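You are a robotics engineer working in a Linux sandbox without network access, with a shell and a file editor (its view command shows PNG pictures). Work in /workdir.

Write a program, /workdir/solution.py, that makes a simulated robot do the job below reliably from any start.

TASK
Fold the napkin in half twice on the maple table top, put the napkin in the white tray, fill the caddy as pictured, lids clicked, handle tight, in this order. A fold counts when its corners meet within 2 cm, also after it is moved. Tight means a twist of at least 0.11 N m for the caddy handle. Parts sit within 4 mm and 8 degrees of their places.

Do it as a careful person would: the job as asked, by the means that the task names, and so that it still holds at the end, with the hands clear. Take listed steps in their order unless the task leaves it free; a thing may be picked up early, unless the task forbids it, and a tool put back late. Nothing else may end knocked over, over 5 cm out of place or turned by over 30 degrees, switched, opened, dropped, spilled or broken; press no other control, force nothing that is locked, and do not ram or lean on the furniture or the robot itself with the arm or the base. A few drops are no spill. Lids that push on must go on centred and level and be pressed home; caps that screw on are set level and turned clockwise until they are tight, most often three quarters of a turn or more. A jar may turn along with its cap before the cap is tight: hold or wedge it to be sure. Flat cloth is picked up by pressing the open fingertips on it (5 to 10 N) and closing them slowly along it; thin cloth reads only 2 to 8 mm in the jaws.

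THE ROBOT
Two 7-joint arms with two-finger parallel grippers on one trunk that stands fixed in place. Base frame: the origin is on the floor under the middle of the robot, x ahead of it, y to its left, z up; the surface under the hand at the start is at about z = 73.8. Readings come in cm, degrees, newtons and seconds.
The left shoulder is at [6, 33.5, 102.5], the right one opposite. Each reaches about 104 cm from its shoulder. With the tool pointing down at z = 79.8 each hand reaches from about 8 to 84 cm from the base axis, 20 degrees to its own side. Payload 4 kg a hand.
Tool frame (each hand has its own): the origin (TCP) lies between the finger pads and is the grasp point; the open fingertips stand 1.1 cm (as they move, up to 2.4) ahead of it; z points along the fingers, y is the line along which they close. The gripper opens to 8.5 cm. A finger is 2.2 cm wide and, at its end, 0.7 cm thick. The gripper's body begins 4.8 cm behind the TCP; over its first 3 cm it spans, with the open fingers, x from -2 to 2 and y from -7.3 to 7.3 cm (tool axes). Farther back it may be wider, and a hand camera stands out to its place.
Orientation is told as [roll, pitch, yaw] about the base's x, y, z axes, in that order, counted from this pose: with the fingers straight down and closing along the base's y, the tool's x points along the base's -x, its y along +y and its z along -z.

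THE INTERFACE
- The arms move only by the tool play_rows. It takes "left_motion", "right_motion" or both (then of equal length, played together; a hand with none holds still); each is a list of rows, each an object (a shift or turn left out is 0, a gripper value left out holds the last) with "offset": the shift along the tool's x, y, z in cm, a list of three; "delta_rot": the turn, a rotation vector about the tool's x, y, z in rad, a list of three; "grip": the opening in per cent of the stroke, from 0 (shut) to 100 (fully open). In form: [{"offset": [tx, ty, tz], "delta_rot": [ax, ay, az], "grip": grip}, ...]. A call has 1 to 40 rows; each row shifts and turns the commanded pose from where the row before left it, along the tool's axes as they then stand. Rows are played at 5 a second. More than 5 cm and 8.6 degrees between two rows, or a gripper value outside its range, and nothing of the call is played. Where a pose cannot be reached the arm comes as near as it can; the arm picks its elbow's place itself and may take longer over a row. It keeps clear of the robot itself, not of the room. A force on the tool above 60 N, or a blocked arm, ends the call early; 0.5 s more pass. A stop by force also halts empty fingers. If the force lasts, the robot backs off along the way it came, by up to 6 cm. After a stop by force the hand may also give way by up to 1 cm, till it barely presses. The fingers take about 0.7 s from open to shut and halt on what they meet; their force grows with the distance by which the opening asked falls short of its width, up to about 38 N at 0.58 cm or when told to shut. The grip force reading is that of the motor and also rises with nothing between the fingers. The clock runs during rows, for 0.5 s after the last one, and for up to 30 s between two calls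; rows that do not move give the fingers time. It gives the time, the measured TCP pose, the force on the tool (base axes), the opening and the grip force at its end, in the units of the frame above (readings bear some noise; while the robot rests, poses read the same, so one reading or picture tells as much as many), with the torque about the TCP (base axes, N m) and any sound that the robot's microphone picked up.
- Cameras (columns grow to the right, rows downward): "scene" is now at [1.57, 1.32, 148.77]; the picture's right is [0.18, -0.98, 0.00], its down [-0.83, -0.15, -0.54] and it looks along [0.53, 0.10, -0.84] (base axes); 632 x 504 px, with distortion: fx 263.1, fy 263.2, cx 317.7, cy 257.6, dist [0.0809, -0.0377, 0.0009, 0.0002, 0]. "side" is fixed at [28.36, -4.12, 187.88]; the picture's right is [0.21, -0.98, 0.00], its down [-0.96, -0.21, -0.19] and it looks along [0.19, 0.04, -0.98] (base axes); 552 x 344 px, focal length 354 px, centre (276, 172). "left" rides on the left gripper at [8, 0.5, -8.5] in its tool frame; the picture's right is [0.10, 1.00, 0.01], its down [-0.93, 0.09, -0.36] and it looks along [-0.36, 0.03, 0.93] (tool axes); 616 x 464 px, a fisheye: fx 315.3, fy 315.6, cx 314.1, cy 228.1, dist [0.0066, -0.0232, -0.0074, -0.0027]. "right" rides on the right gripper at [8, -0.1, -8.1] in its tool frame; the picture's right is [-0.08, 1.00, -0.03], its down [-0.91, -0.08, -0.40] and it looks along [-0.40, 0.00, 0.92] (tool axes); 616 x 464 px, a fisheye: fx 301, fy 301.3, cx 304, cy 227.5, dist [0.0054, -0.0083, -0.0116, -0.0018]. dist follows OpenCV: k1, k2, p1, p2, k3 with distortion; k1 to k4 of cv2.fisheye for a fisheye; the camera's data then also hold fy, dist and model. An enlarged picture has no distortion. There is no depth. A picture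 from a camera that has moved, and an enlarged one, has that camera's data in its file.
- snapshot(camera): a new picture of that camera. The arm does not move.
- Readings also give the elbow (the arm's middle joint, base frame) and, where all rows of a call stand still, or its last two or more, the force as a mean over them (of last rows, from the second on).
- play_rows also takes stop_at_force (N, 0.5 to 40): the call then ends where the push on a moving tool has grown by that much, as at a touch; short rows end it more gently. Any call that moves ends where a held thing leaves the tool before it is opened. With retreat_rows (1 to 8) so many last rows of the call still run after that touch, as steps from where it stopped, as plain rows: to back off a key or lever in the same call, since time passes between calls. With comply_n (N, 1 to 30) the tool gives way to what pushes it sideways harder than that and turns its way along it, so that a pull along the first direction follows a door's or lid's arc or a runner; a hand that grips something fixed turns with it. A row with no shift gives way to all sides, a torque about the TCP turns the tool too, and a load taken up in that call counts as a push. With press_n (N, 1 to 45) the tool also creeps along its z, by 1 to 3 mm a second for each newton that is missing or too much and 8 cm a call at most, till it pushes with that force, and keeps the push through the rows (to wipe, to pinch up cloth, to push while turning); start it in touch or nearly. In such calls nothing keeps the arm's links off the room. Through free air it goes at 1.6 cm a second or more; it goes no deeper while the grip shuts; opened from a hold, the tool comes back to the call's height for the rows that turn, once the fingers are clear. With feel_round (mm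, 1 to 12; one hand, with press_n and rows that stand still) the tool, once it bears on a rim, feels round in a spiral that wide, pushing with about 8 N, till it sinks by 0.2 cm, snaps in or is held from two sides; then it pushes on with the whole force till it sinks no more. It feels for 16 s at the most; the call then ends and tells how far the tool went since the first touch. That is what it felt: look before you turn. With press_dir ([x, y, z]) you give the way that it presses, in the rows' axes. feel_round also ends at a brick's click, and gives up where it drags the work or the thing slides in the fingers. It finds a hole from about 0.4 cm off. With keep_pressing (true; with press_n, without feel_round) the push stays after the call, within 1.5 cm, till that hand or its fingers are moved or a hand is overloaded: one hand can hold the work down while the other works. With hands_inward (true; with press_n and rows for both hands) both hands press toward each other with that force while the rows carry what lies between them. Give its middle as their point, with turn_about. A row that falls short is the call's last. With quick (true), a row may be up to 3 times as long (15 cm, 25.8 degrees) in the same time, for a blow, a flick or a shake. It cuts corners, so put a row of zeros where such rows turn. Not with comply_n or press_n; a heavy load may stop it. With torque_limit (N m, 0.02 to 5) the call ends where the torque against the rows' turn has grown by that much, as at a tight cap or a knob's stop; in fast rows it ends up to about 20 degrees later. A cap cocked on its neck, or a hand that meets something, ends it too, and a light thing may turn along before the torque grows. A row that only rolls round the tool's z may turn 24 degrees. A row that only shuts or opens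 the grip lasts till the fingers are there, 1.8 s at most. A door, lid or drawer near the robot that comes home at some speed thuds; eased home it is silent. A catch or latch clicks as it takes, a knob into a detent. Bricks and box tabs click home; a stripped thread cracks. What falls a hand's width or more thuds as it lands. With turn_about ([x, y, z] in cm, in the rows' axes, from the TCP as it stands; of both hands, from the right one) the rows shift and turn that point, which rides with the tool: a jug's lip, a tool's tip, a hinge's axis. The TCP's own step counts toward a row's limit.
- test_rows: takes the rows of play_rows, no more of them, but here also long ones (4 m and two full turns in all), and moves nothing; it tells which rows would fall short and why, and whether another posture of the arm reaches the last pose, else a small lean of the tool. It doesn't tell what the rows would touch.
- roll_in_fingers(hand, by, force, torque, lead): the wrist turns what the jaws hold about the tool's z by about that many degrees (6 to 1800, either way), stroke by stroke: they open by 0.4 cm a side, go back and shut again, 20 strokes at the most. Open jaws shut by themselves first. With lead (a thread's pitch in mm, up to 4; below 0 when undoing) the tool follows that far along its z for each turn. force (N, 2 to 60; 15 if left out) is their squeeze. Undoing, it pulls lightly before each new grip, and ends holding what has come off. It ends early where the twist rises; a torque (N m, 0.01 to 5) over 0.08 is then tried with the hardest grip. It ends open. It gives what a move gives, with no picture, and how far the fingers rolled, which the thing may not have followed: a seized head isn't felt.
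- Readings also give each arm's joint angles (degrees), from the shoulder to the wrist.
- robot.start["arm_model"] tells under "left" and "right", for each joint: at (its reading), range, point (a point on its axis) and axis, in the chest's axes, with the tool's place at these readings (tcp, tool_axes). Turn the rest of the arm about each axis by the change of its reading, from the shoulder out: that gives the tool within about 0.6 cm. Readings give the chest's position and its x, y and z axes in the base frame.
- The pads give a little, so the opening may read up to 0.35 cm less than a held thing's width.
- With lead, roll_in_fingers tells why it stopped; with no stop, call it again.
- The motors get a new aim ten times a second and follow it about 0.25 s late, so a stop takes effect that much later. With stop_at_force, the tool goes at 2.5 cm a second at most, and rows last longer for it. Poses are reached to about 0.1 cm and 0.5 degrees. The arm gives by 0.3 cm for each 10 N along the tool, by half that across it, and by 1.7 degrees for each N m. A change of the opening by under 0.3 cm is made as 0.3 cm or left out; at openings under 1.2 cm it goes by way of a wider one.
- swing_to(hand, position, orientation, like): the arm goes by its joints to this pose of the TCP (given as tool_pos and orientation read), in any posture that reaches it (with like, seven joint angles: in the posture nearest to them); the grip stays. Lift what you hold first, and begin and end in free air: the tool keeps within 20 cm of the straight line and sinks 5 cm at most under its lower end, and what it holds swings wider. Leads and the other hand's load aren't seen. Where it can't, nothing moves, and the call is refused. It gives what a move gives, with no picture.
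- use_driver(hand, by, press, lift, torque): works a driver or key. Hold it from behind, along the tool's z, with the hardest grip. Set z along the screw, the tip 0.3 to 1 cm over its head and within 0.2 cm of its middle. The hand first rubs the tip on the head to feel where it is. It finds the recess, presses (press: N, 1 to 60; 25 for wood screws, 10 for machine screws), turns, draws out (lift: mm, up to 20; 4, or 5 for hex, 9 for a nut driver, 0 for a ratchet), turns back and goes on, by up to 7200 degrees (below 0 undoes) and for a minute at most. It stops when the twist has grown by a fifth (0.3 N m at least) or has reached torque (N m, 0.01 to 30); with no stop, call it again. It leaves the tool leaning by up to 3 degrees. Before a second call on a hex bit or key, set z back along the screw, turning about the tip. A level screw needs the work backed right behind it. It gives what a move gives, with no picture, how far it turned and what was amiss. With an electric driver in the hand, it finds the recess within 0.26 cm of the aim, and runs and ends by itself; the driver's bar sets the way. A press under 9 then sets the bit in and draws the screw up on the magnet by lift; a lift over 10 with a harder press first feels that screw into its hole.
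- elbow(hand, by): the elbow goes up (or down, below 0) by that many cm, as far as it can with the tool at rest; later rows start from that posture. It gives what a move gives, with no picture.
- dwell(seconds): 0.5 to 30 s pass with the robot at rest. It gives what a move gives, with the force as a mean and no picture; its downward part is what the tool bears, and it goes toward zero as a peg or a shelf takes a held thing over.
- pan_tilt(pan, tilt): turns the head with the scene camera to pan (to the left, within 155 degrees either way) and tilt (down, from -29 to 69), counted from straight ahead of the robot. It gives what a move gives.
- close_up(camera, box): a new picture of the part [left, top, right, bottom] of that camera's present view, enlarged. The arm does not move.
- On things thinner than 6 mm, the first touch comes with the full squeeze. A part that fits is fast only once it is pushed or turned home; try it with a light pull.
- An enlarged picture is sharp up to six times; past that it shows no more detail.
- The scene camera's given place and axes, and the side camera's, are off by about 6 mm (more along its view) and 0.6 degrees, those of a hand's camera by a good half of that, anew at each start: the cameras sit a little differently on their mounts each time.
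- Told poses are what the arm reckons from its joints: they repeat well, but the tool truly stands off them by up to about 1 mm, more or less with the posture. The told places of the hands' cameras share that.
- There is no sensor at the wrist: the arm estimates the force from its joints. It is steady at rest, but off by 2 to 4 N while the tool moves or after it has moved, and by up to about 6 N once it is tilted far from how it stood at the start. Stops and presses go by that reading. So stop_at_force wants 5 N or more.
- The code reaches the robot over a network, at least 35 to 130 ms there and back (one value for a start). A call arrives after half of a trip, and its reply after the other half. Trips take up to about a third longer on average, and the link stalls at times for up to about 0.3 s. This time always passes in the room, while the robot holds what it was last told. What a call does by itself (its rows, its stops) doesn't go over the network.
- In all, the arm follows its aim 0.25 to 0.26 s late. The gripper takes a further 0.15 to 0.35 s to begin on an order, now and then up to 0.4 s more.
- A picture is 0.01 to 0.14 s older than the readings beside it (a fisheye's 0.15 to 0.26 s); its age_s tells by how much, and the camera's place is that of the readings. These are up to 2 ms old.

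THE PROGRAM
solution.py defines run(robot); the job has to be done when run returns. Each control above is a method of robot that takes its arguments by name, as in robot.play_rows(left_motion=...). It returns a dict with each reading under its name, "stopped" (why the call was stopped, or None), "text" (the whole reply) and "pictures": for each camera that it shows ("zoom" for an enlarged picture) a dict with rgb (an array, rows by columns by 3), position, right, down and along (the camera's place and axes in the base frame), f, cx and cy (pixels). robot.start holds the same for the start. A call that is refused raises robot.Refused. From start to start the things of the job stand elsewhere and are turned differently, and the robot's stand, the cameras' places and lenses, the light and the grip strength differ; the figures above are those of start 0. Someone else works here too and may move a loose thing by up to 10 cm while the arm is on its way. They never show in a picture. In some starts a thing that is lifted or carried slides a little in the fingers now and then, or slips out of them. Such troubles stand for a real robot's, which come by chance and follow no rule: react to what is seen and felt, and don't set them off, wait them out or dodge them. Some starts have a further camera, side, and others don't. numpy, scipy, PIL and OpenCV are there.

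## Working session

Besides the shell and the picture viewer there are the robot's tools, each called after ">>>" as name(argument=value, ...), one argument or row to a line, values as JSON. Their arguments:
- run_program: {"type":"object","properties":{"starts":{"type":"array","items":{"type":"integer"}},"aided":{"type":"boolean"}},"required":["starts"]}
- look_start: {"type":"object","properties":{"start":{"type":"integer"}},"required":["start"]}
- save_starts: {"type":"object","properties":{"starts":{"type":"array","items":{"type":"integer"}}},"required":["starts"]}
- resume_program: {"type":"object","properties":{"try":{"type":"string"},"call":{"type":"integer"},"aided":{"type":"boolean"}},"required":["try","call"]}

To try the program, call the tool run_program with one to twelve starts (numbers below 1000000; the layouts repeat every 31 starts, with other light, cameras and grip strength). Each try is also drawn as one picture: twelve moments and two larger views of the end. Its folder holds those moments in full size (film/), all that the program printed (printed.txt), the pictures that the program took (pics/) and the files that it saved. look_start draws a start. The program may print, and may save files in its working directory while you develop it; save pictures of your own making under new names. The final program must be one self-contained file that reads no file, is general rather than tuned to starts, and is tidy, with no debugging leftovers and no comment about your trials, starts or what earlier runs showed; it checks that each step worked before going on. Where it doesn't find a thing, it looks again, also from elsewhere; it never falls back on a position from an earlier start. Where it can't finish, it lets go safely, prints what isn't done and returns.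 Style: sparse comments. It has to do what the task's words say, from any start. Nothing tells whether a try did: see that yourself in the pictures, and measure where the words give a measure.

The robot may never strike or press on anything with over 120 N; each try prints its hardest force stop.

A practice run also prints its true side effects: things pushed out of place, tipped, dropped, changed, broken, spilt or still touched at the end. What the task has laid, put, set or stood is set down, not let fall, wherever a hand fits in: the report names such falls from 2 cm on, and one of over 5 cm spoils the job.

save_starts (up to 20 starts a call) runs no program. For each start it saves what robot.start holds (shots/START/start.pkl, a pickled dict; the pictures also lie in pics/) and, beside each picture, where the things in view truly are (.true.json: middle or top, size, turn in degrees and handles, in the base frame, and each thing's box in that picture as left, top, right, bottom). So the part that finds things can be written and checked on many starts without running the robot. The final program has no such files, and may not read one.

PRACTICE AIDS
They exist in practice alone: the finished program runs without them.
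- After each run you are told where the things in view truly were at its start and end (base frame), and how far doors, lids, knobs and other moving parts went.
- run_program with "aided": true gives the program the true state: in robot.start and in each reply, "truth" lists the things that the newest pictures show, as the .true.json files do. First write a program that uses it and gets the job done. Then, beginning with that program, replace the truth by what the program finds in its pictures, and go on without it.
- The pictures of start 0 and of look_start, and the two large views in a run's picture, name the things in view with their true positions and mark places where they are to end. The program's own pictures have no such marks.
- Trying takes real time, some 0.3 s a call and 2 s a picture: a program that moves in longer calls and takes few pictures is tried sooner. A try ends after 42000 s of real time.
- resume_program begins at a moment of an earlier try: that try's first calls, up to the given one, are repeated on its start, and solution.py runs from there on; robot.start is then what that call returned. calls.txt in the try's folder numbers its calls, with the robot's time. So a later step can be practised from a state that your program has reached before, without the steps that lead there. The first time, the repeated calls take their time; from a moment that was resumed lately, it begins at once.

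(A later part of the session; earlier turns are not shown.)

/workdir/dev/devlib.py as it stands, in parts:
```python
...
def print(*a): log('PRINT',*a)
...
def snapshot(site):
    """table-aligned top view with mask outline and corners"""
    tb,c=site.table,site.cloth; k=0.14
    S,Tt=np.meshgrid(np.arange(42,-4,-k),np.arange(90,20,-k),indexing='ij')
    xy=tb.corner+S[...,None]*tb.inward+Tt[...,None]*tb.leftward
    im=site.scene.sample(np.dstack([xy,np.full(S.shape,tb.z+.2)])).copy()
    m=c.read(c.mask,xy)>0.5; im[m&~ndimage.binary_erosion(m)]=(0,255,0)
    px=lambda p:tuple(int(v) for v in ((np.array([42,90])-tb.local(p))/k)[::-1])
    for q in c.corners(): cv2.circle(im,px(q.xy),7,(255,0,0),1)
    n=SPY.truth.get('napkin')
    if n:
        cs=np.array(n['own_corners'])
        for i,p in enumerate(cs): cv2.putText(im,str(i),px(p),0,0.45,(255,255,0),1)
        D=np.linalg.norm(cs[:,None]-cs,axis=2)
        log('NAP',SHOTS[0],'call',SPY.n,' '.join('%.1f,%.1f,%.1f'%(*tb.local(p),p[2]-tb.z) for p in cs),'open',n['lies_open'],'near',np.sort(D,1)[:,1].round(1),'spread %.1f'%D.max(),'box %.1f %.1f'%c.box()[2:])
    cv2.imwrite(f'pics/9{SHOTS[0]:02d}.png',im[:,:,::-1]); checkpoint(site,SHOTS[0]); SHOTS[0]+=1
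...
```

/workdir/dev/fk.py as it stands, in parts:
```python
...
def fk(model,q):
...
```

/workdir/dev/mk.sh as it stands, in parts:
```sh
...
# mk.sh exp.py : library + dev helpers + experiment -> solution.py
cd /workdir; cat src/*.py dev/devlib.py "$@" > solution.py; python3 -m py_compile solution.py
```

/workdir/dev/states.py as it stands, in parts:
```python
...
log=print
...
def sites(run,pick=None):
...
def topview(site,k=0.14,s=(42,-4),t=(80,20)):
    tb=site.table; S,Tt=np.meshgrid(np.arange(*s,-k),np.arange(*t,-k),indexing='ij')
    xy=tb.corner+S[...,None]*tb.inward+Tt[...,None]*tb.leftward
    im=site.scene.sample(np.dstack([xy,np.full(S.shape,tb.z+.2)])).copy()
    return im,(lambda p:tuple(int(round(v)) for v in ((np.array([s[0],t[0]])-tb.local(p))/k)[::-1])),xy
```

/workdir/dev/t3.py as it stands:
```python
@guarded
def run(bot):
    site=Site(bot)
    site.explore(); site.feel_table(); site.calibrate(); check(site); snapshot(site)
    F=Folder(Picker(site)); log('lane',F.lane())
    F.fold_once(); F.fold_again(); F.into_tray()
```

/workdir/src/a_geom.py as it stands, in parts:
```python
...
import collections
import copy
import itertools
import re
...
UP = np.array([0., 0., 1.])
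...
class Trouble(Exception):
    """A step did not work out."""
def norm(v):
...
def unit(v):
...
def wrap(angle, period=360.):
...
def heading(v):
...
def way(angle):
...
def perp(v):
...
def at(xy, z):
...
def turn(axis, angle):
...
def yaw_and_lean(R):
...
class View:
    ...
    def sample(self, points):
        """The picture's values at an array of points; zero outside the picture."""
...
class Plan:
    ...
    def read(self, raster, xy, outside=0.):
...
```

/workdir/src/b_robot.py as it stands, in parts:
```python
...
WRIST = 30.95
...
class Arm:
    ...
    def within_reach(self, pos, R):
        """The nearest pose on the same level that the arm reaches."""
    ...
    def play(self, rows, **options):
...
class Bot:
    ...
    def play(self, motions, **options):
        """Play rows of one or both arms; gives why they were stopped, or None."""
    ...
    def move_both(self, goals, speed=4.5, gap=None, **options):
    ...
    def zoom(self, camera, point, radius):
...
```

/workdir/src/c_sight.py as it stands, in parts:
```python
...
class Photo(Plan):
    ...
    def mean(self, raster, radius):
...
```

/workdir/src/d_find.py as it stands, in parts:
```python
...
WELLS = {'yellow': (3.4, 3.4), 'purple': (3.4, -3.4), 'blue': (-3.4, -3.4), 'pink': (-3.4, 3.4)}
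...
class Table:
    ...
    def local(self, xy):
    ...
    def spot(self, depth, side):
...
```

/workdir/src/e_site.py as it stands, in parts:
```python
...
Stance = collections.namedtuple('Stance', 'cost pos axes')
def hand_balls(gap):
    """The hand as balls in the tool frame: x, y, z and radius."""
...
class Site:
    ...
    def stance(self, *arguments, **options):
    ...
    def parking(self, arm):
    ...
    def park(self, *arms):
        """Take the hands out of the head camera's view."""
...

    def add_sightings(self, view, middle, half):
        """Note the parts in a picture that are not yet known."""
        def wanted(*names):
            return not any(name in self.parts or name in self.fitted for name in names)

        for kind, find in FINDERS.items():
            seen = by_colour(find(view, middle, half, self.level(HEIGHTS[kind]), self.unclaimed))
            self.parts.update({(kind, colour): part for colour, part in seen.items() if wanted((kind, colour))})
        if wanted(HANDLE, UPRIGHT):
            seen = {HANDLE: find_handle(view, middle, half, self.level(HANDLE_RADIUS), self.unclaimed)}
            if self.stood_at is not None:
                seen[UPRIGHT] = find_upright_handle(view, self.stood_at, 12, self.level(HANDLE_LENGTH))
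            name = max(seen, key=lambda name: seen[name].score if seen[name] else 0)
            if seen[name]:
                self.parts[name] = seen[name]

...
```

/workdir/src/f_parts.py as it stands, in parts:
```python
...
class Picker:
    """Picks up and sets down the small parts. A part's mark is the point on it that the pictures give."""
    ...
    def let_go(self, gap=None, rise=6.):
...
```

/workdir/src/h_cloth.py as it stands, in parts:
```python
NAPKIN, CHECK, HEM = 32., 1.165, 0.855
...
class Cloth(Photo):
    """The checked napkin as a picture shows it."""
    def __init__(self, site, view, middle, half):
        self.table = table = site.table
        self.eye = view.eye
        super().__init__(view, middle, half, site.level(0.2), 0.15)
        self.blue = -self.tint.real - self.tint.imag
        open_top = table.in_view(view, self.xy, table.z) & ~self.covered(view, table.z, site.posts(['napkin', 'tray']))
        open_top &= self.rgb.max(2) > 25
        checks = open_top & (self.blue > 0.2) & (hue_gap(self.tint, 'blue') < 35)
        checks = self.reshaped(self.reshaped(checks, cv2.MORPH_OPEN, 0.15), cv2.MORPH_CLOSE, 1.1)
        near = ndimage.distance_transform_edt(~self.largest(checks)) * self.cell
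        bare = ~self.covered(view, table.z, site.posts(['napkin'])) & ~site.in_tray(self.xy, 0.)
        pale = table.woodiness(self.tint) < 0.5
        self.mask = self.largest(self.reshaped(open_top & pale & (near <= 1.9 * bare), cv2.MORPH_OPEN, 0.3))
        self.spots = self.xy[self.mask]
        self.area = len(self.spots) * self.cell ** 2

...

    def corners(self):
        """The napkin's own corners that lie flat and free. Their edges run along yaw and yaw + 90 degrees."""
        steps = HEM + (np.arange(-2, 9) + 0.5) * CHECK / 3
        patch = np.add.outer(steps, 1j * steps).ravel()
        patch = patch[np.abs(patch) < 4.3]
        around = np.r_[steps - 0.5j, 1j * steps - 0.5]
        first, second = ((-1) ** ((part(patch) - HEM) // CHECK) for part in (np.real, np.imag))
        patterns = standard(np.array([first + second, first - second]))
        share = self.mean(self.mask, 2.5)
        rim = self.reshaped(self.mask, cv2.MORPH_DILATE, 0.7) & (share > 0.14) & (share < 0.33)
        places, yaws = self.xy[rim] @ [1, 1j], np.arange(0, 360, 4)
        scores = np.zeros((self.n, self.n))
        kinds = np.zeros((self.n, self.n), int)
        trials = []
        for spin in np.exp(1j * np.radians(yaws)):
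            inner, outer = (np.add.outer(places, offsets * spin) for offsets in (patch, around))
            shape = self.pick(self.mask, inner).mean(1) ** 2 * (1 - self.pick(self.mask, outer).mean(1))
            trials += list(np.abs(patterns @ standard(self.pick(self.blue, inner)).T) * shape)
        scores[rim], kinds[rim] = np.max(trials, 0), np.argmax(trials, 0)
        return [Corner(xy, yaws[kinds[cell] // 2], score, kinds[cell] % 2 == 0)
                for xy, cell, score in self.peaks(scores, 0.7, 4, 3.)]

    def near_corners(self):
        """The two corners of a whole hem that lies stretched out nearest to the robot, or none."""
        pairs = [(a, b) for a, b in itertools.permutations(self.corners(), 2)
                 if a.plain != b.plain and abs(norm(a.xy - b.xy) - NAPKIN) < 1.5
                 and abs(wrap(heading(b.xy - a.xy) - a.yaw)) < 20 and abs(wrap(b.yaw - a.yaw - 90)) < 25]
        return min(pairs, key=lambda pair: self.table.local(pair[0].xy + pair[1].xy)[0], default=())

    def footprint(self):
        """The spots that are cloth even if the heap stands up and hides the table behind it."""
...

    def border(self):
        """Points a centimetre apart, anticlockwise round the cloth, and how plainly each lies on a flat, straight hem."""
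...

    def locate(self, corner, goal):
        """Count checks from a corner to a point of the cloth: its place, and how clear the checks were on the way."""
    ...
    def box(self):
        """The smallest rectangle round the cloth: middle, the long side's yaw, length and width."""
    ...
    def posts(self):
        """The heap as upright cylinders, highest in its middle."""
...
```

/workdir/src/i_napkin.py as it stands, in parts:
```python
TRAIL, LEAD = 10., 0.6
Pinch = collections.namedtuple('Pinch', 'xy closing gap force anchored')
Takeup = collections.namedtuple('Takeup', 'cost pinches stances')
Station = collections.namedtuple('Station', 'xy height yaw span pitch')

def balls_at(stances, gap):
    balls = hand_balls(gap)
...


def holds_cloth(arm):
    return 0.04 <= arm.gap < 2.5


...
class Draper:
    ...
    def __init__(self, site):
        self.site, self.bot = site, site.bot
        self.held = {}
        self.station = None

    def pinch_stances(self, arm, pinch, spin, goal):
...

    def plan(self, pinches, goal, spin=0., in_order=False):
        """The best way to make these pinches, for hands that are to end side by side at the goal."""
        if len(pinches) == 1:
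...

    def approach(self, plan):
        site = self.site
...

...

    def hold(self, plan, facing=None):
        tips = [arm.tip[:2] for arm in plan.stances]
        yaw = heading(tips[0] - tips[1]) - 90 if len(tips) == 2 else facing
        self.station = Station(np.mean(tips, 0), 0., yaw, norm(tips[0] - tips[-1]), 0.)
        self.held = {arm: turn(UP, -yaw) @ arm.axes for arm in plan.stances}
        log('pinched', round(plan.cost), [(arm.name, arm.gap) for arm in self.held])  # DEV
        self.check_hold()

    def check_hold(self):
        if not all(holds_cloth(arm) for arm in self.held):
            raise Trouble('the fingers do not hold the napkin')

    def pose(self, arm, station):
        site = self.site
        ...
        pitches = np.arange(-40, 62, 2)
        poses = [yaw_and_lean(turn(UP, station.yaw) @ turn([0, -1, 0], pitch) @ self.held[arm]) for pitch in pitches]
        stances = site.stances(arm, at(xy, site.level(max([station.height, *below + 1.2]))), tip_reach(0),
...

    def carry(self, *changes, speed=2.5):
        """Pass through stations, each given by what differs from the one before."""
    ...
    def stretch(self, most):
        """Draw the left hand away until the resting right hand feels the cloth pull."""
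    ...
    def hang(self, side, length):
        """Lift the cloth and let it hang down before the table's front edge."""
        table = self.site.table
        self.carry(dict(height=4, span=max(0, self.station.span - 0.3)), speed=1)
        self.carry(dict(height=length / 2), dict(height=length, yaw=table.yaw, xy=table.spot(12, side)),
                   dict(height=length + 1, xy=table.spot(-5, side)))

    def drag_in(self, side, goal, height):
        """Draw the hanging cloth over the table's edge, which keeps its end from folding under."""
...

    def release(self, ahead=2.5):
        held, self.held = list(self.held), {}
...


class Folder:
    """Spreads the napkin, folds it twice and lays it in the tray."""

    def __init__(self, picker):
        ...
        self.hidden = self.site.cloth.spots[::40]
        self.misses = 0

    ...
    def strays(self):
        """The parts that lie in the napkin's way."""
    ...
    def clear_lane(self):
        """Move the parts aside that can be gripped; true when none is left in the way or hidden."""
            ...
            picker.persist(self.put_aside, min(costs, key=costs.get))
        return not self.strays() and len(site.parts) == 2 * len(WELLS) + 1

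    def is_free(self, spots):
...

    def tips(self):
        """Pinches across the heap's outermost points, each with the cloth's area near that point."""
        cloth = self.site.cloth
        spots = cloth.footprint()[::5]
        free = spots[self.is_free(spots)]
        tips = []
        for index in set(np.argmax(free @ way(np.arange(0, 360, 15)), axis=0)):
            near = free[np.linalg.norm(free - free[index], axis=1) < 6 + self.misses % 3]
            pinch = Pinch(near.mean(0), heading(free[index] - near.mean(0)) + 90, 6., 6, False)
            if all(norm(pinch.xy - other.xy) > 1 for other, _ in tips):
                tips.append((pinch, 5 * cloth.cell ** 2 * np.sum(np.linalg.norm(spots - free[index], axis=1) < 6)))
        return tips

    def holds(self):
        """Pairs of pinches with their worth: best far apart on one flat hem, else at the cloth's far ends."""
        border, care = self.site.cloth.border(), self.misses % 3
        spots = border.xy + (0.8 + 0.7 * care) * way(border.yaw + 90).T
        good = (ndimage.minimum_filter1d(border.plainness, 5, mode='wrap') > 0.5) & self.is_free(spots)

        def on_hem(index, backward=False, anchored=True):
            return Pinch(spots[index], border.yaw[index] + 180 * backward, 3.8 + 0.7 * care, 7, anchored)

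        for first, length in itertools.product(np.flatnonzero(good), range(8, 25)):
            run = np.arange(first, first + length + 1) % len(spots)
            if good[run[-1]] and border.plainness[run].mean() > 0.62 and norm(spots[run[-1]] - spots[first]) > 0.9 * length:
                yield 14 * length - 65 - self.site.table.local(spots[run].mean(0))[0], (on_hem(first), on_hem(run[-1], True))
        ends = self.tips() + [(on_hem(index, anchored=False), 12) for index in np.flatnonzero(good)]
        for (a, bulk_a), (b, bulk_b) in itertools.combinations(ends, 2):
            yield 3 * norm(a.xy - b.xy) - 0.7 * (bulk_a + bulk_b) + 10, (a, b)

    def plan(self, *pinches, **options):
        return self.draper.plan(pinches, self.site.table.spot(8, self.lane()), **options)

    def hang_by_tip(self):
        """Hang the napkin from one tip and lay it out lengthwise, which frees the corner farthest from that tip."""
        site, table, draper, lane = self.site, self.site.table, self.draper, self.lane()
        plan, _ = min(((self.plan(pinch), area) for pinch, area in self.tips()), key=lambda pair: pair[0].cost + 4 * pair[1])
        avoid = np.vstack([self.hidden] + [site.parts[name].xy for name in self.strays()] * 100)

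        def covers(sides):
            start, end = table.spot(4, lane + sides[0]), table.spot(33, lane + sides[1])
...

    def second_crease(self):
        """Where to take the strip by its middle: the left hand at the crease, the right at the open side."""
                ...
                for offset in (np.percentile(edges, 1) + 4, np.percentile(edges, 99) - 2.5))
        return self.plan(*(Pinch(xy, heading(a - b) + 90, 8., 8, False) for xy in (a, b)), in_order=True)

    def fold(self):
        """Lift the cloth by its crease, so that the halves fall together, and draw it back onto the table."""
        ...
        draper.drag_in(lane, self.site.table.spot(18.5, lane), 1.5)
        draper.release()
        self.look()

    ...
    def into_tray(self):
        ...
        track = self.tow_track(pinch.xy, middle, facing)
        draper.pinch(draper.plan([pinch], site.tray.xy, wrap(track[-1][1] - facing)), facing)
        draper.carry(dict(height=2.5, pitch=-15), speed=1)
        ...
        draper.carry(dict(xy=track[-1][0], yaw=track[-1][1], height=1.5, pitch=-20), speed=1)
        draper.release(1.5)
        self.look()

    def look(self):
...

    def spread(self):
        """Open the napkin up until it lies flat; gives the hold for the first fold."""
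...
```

```bash
cd /workdir
python3 - <<'E'
s=open('src/i_napkin.py').read()
a=s.index("def balls_at("); b=s.index("def holds_cloth(")
s=s[:a]+'''def crowding(arms, options, gaps):
    """A cost for each pairing of the two arms' stances, for hands or forearms that come too near each other."""
    hands, forearms = [], []
    for arm, stances, gap in zip(arms, options, gaps):
        hands.append(np.array([pos + hand_balls(gap)[:, :3] @ R.T for _, pos, R in stances]))
        forearms.append(np.array([np.linspace(arm.shoulder, pos - WRIST * R[:, 2], 16) for _, pos, R in stances]))
    hands, forearms = (np.linalg.norm(a[:, None, :, None] - b[None, :, None], axis=-1) for a, b in (hands, forearms))
    radii = hand_balls(0)[:, 3]
    return 30 * np.maximum(0, 3 - (hands - radii - radii[:, None]).min((2, 3))) + 12 * np.maximum(0, 15 - forearms.min((2, 3)))


'''+s[b:]
a=s.index("    def plan(self, pinches, goal"); b=s.index("    def approach(")
s=s[:a]+'''    def plan(self, pinches, goal, spin=0.):
        """The best stances for these hands' pinches. Two hands are to end side by side at the goal, one turned by spin."""
        arms = self.bot.arms
        if all(arm in pinches or arm in self.held for arm in arms):
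            left, right = (pinches[arm].xy if arm in pinches else arm.tip[:2] for arm in arms)
            spin = wrap(self.site.table.yaw + 90 - heading(left - right))
        options = [self.pinch_stances(arm, pinches[arm], spin, goal) if arm in pinches else [Stance(0, arm.pos, arm.axes)]
                   for arm in arms]
        costs = np.add.outer(*([stance.cost for stance in stances] for stances in options))
        costs += crowding(arms, options, [pinches.get(arm, arm).gap for arm in arms])
        best = np.unravel_index(costs.argmin(), costs.shape)
        return Takeup(costs.min() + 2 * max(0, abs(spin) - 95) * (len(pinches) + len(self.held) - 1), pinches,
                      {arm: stances[i] for arm, stances, i in zip(arms, options, best) if arm in pinches})

'''+s[b:]
a=s.index("    def hold(self, plan"); b=s.index("    def check_hold(")
s=s[:a]+'''    def hold(self, plan, facing=None):
        log('pinched', round(plan.cost), [(arm.name, self.site.table.local(p.xy).round(1), arm.gap) for arm, p in plan.pinches.items()])  # DEV
        if not all(holds_cloth(arm, 0.09) for arm in plan.stances):
            self.let_go(plan.stances, 0)
            raise Missed('the fingers did not catch the napkin')
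        tips = np.array([arm.tip for arm in self.bot.arms if arm in self.held or arm in plan.stances])
        across = (tips[0] - tips[-1])[:2]
        yaw = heading(across) - 90 if len(tips) == 2 else facing
        self.station = Station(tips.mean(0)[:2], tips[:, 2].max() - self.site.table.z, yaw, norm(across), 0.)
        self.steady = list(self.held)
        self.held.update({arm: turn(UP, -yaw) @ arm.axes for arm in plan.stances})

'''+s[b:]
s=s.replace('''def holds_cloth(arm):
    return 0.04 <= arm.gap < 2.5''','''def holds_cloth(arm, least=0.04):
    return least <= arm.gap < 2.5''')
s=s.replace('''def crowding(''','''class Missed(Trouble):
    """A pinch came up empty."""


def crowding(''',1)
s=s.replace("        self.held = {}\n        self.station = None","        self.held, self.steady = {}, []\n        self.station = None")
s=s.replace("        poses = [yaw_and_lean(turn(UP, station.yaw) @","        yaw = site.table.yaw if arm in self.steady else station.yaw\n        poses = [yaw_and_lean(turn(UP, yaw) @")
s=s.replace("self.carry(dict(height=4, span=max(0, self.station.span - 0.3)), speed=1)\n        self.carry(dict(height=length / 2),","low = max(4, self.station.height)\n        self.carry(dict(height=low, span=max(0, self.station.span - 0.3)), speed=min(low / 4, 2.5))\n        self.carry(dict(height=max(low, length / 2)),")
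a=s.index("    def release(self"); b=s.index("class Folder:")
s=s[:a]+'''    def let_go(self, arms, ahead):
        arms = list(arms)
        self.held = {arm: axes for arm, axes in self.held.items() if arm not in arms}
        self.bot.play({arm: [{'grip': min(100, 35 + 12 * arm.gap)}, {}] for arm in arms})
        for step, speed in ((at(ahead * way(self.station.yaw if ahead else 0), 2), 1), (8 * UP, 2.5)):
            self.bot.move_both({arm: (arm.within_reach(arm.pos + step, arm.axes), None) for arm in arms}, speed=speed)
        self.site.park(*arms)

    def lay_down(self, ahead=2.5):
        self.carry(dict(height=1.5), speed=1.5)
        self.let_go(self.held, ahead)


'''+s[b:]
s=s.replace("return not self.strays() and len(site.parts) == 2 * len(WELLS) + 1","return not self.strays() and (len(site.parts) == 2 * len(WELLS) + 1 or len(self.hidden) < 8)")
a=s.index("    def tips(self):"); b=s.index("    def second_crease(")
s=s[:a]+'''    def tips(self):
        """Pinches across the cloth's outermost points, the thinnest being worth the most."""
        cloth, tips = self.site.cloth, []
        spots = cloth.footprint()[::5]
        free = spots[self.is_free(spots)]
        for end in free[np.unique(np.argmax(free @ way(np.arange(0, 360, 15)), axis=0))] if len(free) else []:
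            xy = free[np.linalg.norm(free - end, axis=1) < 5.5].mean(0)
            area = 5 * cloth.cell ** 2 * np.sum(np.linalg.norm(spots - end, axis=1) < 6)
            if all(norm(xy - other.pinch.xy) > 1 for other in tips):
                tips.append(Hold(35 - area, Pinch(xy, heading(end - xy) + 90, 4.5, 10, False), heading(xy - end)))
        return tips

    def hem_pinch(self, index, toward=None):
        border = self.site.cloth.border
        yaw = border.yaw[index]
        closing = yaw if toward is None else toward + wrap(yaw - toward, 180)
        return Pinch(border.xy[index] + 0.8 * way(yaw + 90), closing, 3.6, 10, toward is not None)

    def corner_hold(self, corner, edge):
        """A pinch on one of a corner's hems, far enough from the corner to leave that uncreased."""
        border, toward = self.site.cloth.border, corner.yaw + 90 * edge
        index = np.linalg.norm(border.xy - corner.xy - 4 * way(toward), axis=1).argmin()
        return Hold(20 + 60 * border.plainness[index], self.hem_pinch(index, toward), corner.yaw + 45)

    def holds(self, holder):
        """Where to pinch next: best at a corner next to the one that is held, else at the cloth's trailing end."""
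        cloth, border = self.site.cloth, self.site.cloth.border
        plain = ndimage.minimum_filter1d(border.plainness, 3, mode='wrap')
        holds = self.tips() + [Hold(30 * plain[index] - 5, self.hem_pinch(index), border.yaw[index] + 90)
                               for index in np.flatnonzero(plain > 0.55)]
        for corner, edge in itertools.product(cloth.corners, (0, 1)):
            hold = self.corner_hold(corner, edge)
            if holder and 18 < norm(holder.tip - at(corner.xy, self.site.table.z)) < 33:
                askew = abs(wrap(heading(holder.tip[:2] - corner.xy) - corner.yaw - 90 * (1 - edge)))
                hold = hold._replace(worth=hold.worth + np.interp(askew, [20, 45], [60, 0]))
            holds.append(hold)
        spots = np.reshape([hold.pinch.xy for hold in holds], (-1, 2))
        flaws = sum(40 * (np.linalg.norm(spots - miss, axis=1) < 2.5) for miss in self.misses) + 300 * ~self.is_free(spots)
        if holder:
            flaws = flaws + 2.5 * self.site.table.local(spots)[:, 0] + np.abs(np.linalg.norm(spots - holder.tip[:2], axis=1) - 27)
        return sorted((hold._replace(worth=hold.worth - flaw) for hold, flaw in zip(holds, flaws)), key=lambda hold: -hold.worth)

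    def plan(self, left, right):
        return self.draper.plan(dict(zip(self.site.bot.arms, (left, right))), self.site.table.spot(8, self.lane()))

    def take_corner(self):
        """Pinch the napkin with a free hand, which is given back."""
        site, draper, goal = self.site, self.draper, self.site.table.spot(8, self.lane())
        holder, self.misses = next(iter(draper.held), None), []
        for force in (10, 16, 16, 16):
            options = []
            for hold, arm in itertools.product(self.holds(holder), [holder.other] if holder else site.bot.arms):
                if all(-hold.worth < option[0] for option in options):
                    facing = site.table.yaw + np.clip(wrap(hold.inward + 90 * arm.side - site.table.yaw), -90, 90)
                    plan = draper.plan({arm: hold.pinch._replace(force=force)}, goal, site.table.yaw - facing)
                    options.append((plan.cost - hold.worth, arm, plan, facing))
            cost, arm, plan, facing = min(options, key=lambda option: option[0], default=[np.inf] * 4)
            if cost > 250:
                break
            log('take', round(cost), plan.pinches[arm][2:])  # DEV
            try:
                draper.pinch(plan, facing)
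                return arm
            except Missed:
                self.misses.append(plan.pinches[arm].xy)
                self.glance() if holder else self.look()
        raise Trouble('the napkin offers no hold')

    def take_hem(self):
        """Pinch two neighbouring corners at once, where they lie free."""
        if self.site.cloth.near_corners():
            first, second = self.site.cloth.near_corners()
            pinches = [self.corner_hold(first, 1).pinch, self.corner_hold(second, 0).pinch]
            plan = min(self.plan(*pinches), self.plan(*pinches[::-1]), key=lambda plan: plan.cost)
            if plan.cost < 120 and self.is_free(np.array([pinch.xy for pinch in pinches])).all():
                with contextlib.suppress(Missed):
                    self.draper.pinch(plan)
        return bool(self.draper.held)

    def drape(self, first=0., last=0.):
        """Let the napkin hang, taut if both hands hold it, and draw it along the lane until all of it is on the table."""
        table, draper, lane = self.site.table, self.draper, self.lane()
        if len(draper.held) == 1:
            depth, height = 30, 16
            draper.hang(lane + first, 44)
        else:
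            draper.hang(lane - 14 + draper.station.span / 2, 35)
            draper.stretch(31)
            depth, height = 26, 3
        draper.drag_in(lane + first, table.spot(depth, lane + last), height)
        for _ in range(5):
            self.glance()
            tail = table.local(self.site.cloth.spots)[:, 0].min()
            if tail > 2.5:
                break
            pull = 4 - tail if tail > 1 else 5
            depth, height = min(depth + pull, 31), height + max(0, depth + pull - 31) / 0.7
            draper.carry(dict(xy=table.spot(depth, lane + last), height=height), speed=1.5)

    def shift_aside(self):
        """Lay the napkin out lengthwise, off the parts that it hides or crowds."""
        site, table, lane = self.site, self.site.table, self.lane()
        avoid = np.vstack([self.hidden] + [site.parts[name].xy for name in self.strays()] * 100)

        def covers(sides):
            start, end = table.spot(4, lane + sides[0]), table.spot(33, lane + sides[1])
            return np.sum(np.abs((avoid - start) @ perp(unit(end - start))) < 9)

        self.take_corner()
        self.drape(*min(itertools.product((0, -9, 9), (11, 0, -10)), key=covers))
        self.draper.lay_down()

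    def open_up(self):
        """Pass the napkin from hand to hand, each taking its trailing corner, until it hangs open."""
        draper, arm = self.draper, self.site.bot.left
        if not self.take_hem():
            arm = self.take_corner()
        for _ in range(5):
            self.drape(0, 6 * arm.side * (len(draper.held) == 1))
            if len(draper.held) == 2:
                if self.site.cloth.near_corners():
                    break
                draper.let_go([arm.other], 0)
            arm = self.take_corner()
        else:
            self.drape()
        draper.lay_down()

    def first_crease(self):
        """Where to take the napkin by its midline, if it lies flat. The lower layer is left a little the wider."""
        cloth, options = self.site.cloth, []
        corners = cloth.near_corners() if cloth.area > 0.74 * NAPKIN ** 2 else ()
        ends = [[(inset, *cloth.locate(corner, np.array([inset, NAPKIN / 2])[::order])) for inset in (3, 4, 6)]
                for corner, order in zip(corners, (1, -1))]
        for (inset_a, a, clear_a), (inset_b, b, clear_b) in [*itertools.product(*ends), *itertools.product(*ends[::-1])] if ends else []:
            if min(clear_a, clear_b) > 0.35 and abs(norm(a - b) + inset_a + inset_b - NAPKIN) < 2:
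                back = heading(a - b) + 90
                plan = self.plan(*(Pinch(xy + LEAD / 2 * way(back), back, 4., 10, False) for xy in (a, b)))
                options.append((plan.cost + 5 * (abs(inset_a - 4) + abs(inset_b - 4)) - 40 * (clear_a + clear_b), plan))
        log('creases', [[round(e[2], 2) for e in end] for end in ends], sorted(round(o[0]) for o in options)[:2]) if ends else 0  # DEV
        return min((option for option in options if option[0] < 160), key=lambda option: option[0], default=(0, None))[1]

'''+s[b:]
s=s.replace("8., 8, False) for xy in (a, b)), in_order=True)","8., 8, False) for xy in (a, b)))")
s=s.replace("        draper.release()\n","        draper.lay_down()\n")
s=s.replace("draper.pinch(draper.plan([pinch], site.tray.xy, wrap(track[-1][1] - facing)), facing)","plans = [draper.plan({arm: pinch}, site.tray.xy, wrap(track[-1][1] - facing)) for arm in site.bot.arms]\n        draper.pinch(min(plans, key=lambda plan: plan.cost), facing)")
s=s.replace("        draper.release(1.5)\n","        draper.lay_down(1.5)\n")
s=s.replace("self.misses = 0","self.misses = []")
s=s.replace("Takeup = coll","Hold = collections.namedtuple('Hold', 'worth pinch inward')\nTakeup = coll")
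a=s.index("    def spread(self):")
s=s[:a]+'''    def glance(self):
        self.site.look_at_cloth(self.site.table.spot(17, self.lane()))
        snapshot(self.site)  # DEV

    def spread(self):
        """Open the napkin up until it lies flat; gives the hold for the first fold."""
        for _ in range(4):
            is_clear = self.clear_lane()
            plan = self.first_crease()
            if plan:
                return plan
            try:
                self.open_up() if is_clear else self.shift_aside()
            except Trouble as trouble:
                log(trouble)  # DEV
                self.put_back()
            self.look()
        raise Trouble('the napkin does not come to lie flat')

    def put_back(self):
        """After a mishap: lay down what is still held."""
        draper, table = self.draper, self.site.table
        draper.held = {arm: axes for arm, axes in draper.held.items() if holds_cloth(arm)}
        for arm in self.site.bot.arms:
            if arm not in draper.held:
                self.site.park(arm)
        if draper.held:
            draper.carry(dict(height=30), dict(xy=table.spot(24, self.lane()), span=0), dict(xy=table.spot(30, self.lane()), height=4))
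            draper.lay_down(0)
'''
open('src/i_napkin.py','w').write(s)

s=open('src/h_cloth.py').read()
s=s.replace("    def corners(self):","    @functools.cached_property\n    def corners(self):").replace("    def border(self):","    @functools.cached_property\n    def border(self):").replace("permutations(self.corners(), 2)","permutations(self.corners, 2)")
s=s.replace("abs(norm(a.xy - b.xy) - NAPKIN) < 1.5\n                 and abs(wrap(heading(b.xy - a.xy) - a.yaw)) < 20 and abs(wrap(b.yaw - a.yaw - 90)) < 25]","22 < norm(a.xy - b.xy) < NAPKIN + 1.5\n                 and abs(wrap(heading(b.xy - a.xy) - a.yaw)) < 30 and abs(wrap(heading(a.xy - b.xy) - b.yaw - 90)) < 30]")
s=s.replace("        self.eye = view.eye\n","        self.eye = view.eye\n        self.view = view  # DEV\n")
open('src/h_cloth.py','w').write(s)
s=open('src/a_geom.py').read()
s=s.replace("import copy\n","import contextlib\nimport copy\nimport functools\n")
open('src/a_geom.py','w').write(s)
s=open('src/e_site.py').read()
s=s.replace("    def add_sightings(",'''    def look_at_cloth(self, middle):
        self.cloth = Cloth(self, self.bot.zoom('scene', at(middle, self.table.z), 22), middle, 30)
        self.heap = self.cloth.posts()
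        if self.cloth.area < 20:
            raise Trouble('the napkin is not to be seen')

    def add_sightings(''',1)
open('src/e_site.py','w').write(s)
s=open('dev/devlib.py').read()
s=s.replace("c.corners()","c.corners").replace("im=site.scene.sample(","im=c.view.sample(").replace("np.arange(90,20,-k)","np.arange(80,20,-k)").replace("np.array([42,90])","np.array([42,80])")
s=s.replace("""' '.join('%.1f,%.1f,%.1f'%(*tb.local(p),p[2]-tb.z) for p in cs),'open',n['lies_open'],'near',np.sort(D,1)[:,1].round(1),'spread %.1f'%D.max(),'box %.1f %.1f'%c.box()[2:])""","""n['lies_open'],*((' '.join('%.1f,%.1f,%.1f'%(*tb.local(p),p[2]-tb.z) for p in cs),'near',np.sort(D,1)[:,1].round(1),'spread %.1f'%D.max(),'box %.1f %.1f'%c.box()[2:]) if np.sort(D,1)[:,1].max()<6 else ()))""")
open('dev/devlib.py','w').write(s)
E
dev/mk.sh dev/t3.py; cat > dev/n5.py <<'E'
exec(open('/workdir/dev/states.py').read())
import time
for run,pick in (('059_start1',(0,)),('059_start7',(4,)),('033_start22',(0,))):
    for j,site in sites(run,pick):
        F=Folder(Picker(site)); t=time.time()
        for a in site.bot.arms: site.bot.state[a.name+'_tool_pos']=site.parking(a)[0]
        site.parts={n:p for n,p in site.parts.items() if n not in F.strays()}
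        class Stop(Exception): pass
        def pinch(plan,f=None): print('   cost',round(plan.cost),[(a.name,site.table.local(s.pos),norm(yaw_and_lean(s.axes)[1]).__round__()) for a,s in plan.stances.items()]); raise Stop
        F.draper.pinch=pinch; F.first_crease()
        try: F.open_up()
        except Stop: print('   ',run,j,round(time.time()-t,1))
E
python3 dev/n5.py
```

```text
take -74 (3.6, 10, True)
   cost 0 [('right', array([32.18, 37.61]), 0)]
    059_start1 0 0.2
creases [[np.float64(0.96), np.float64(0.97), np.float64(1.0)], [np.float64(1.0), np.float64(1.0), np.float64(1.01)]] [-72, -68]
   cost 3 [('left', array([14.02, 60.11]), 0), ('right', array([15.41, 29.47]), 0)]
    059_start7 4 1.3
take -11 (3.6, 10, False)
   cost 1 [('left', array([26.1, 43.5]), 0)]
    033_start22 0 0.2
```

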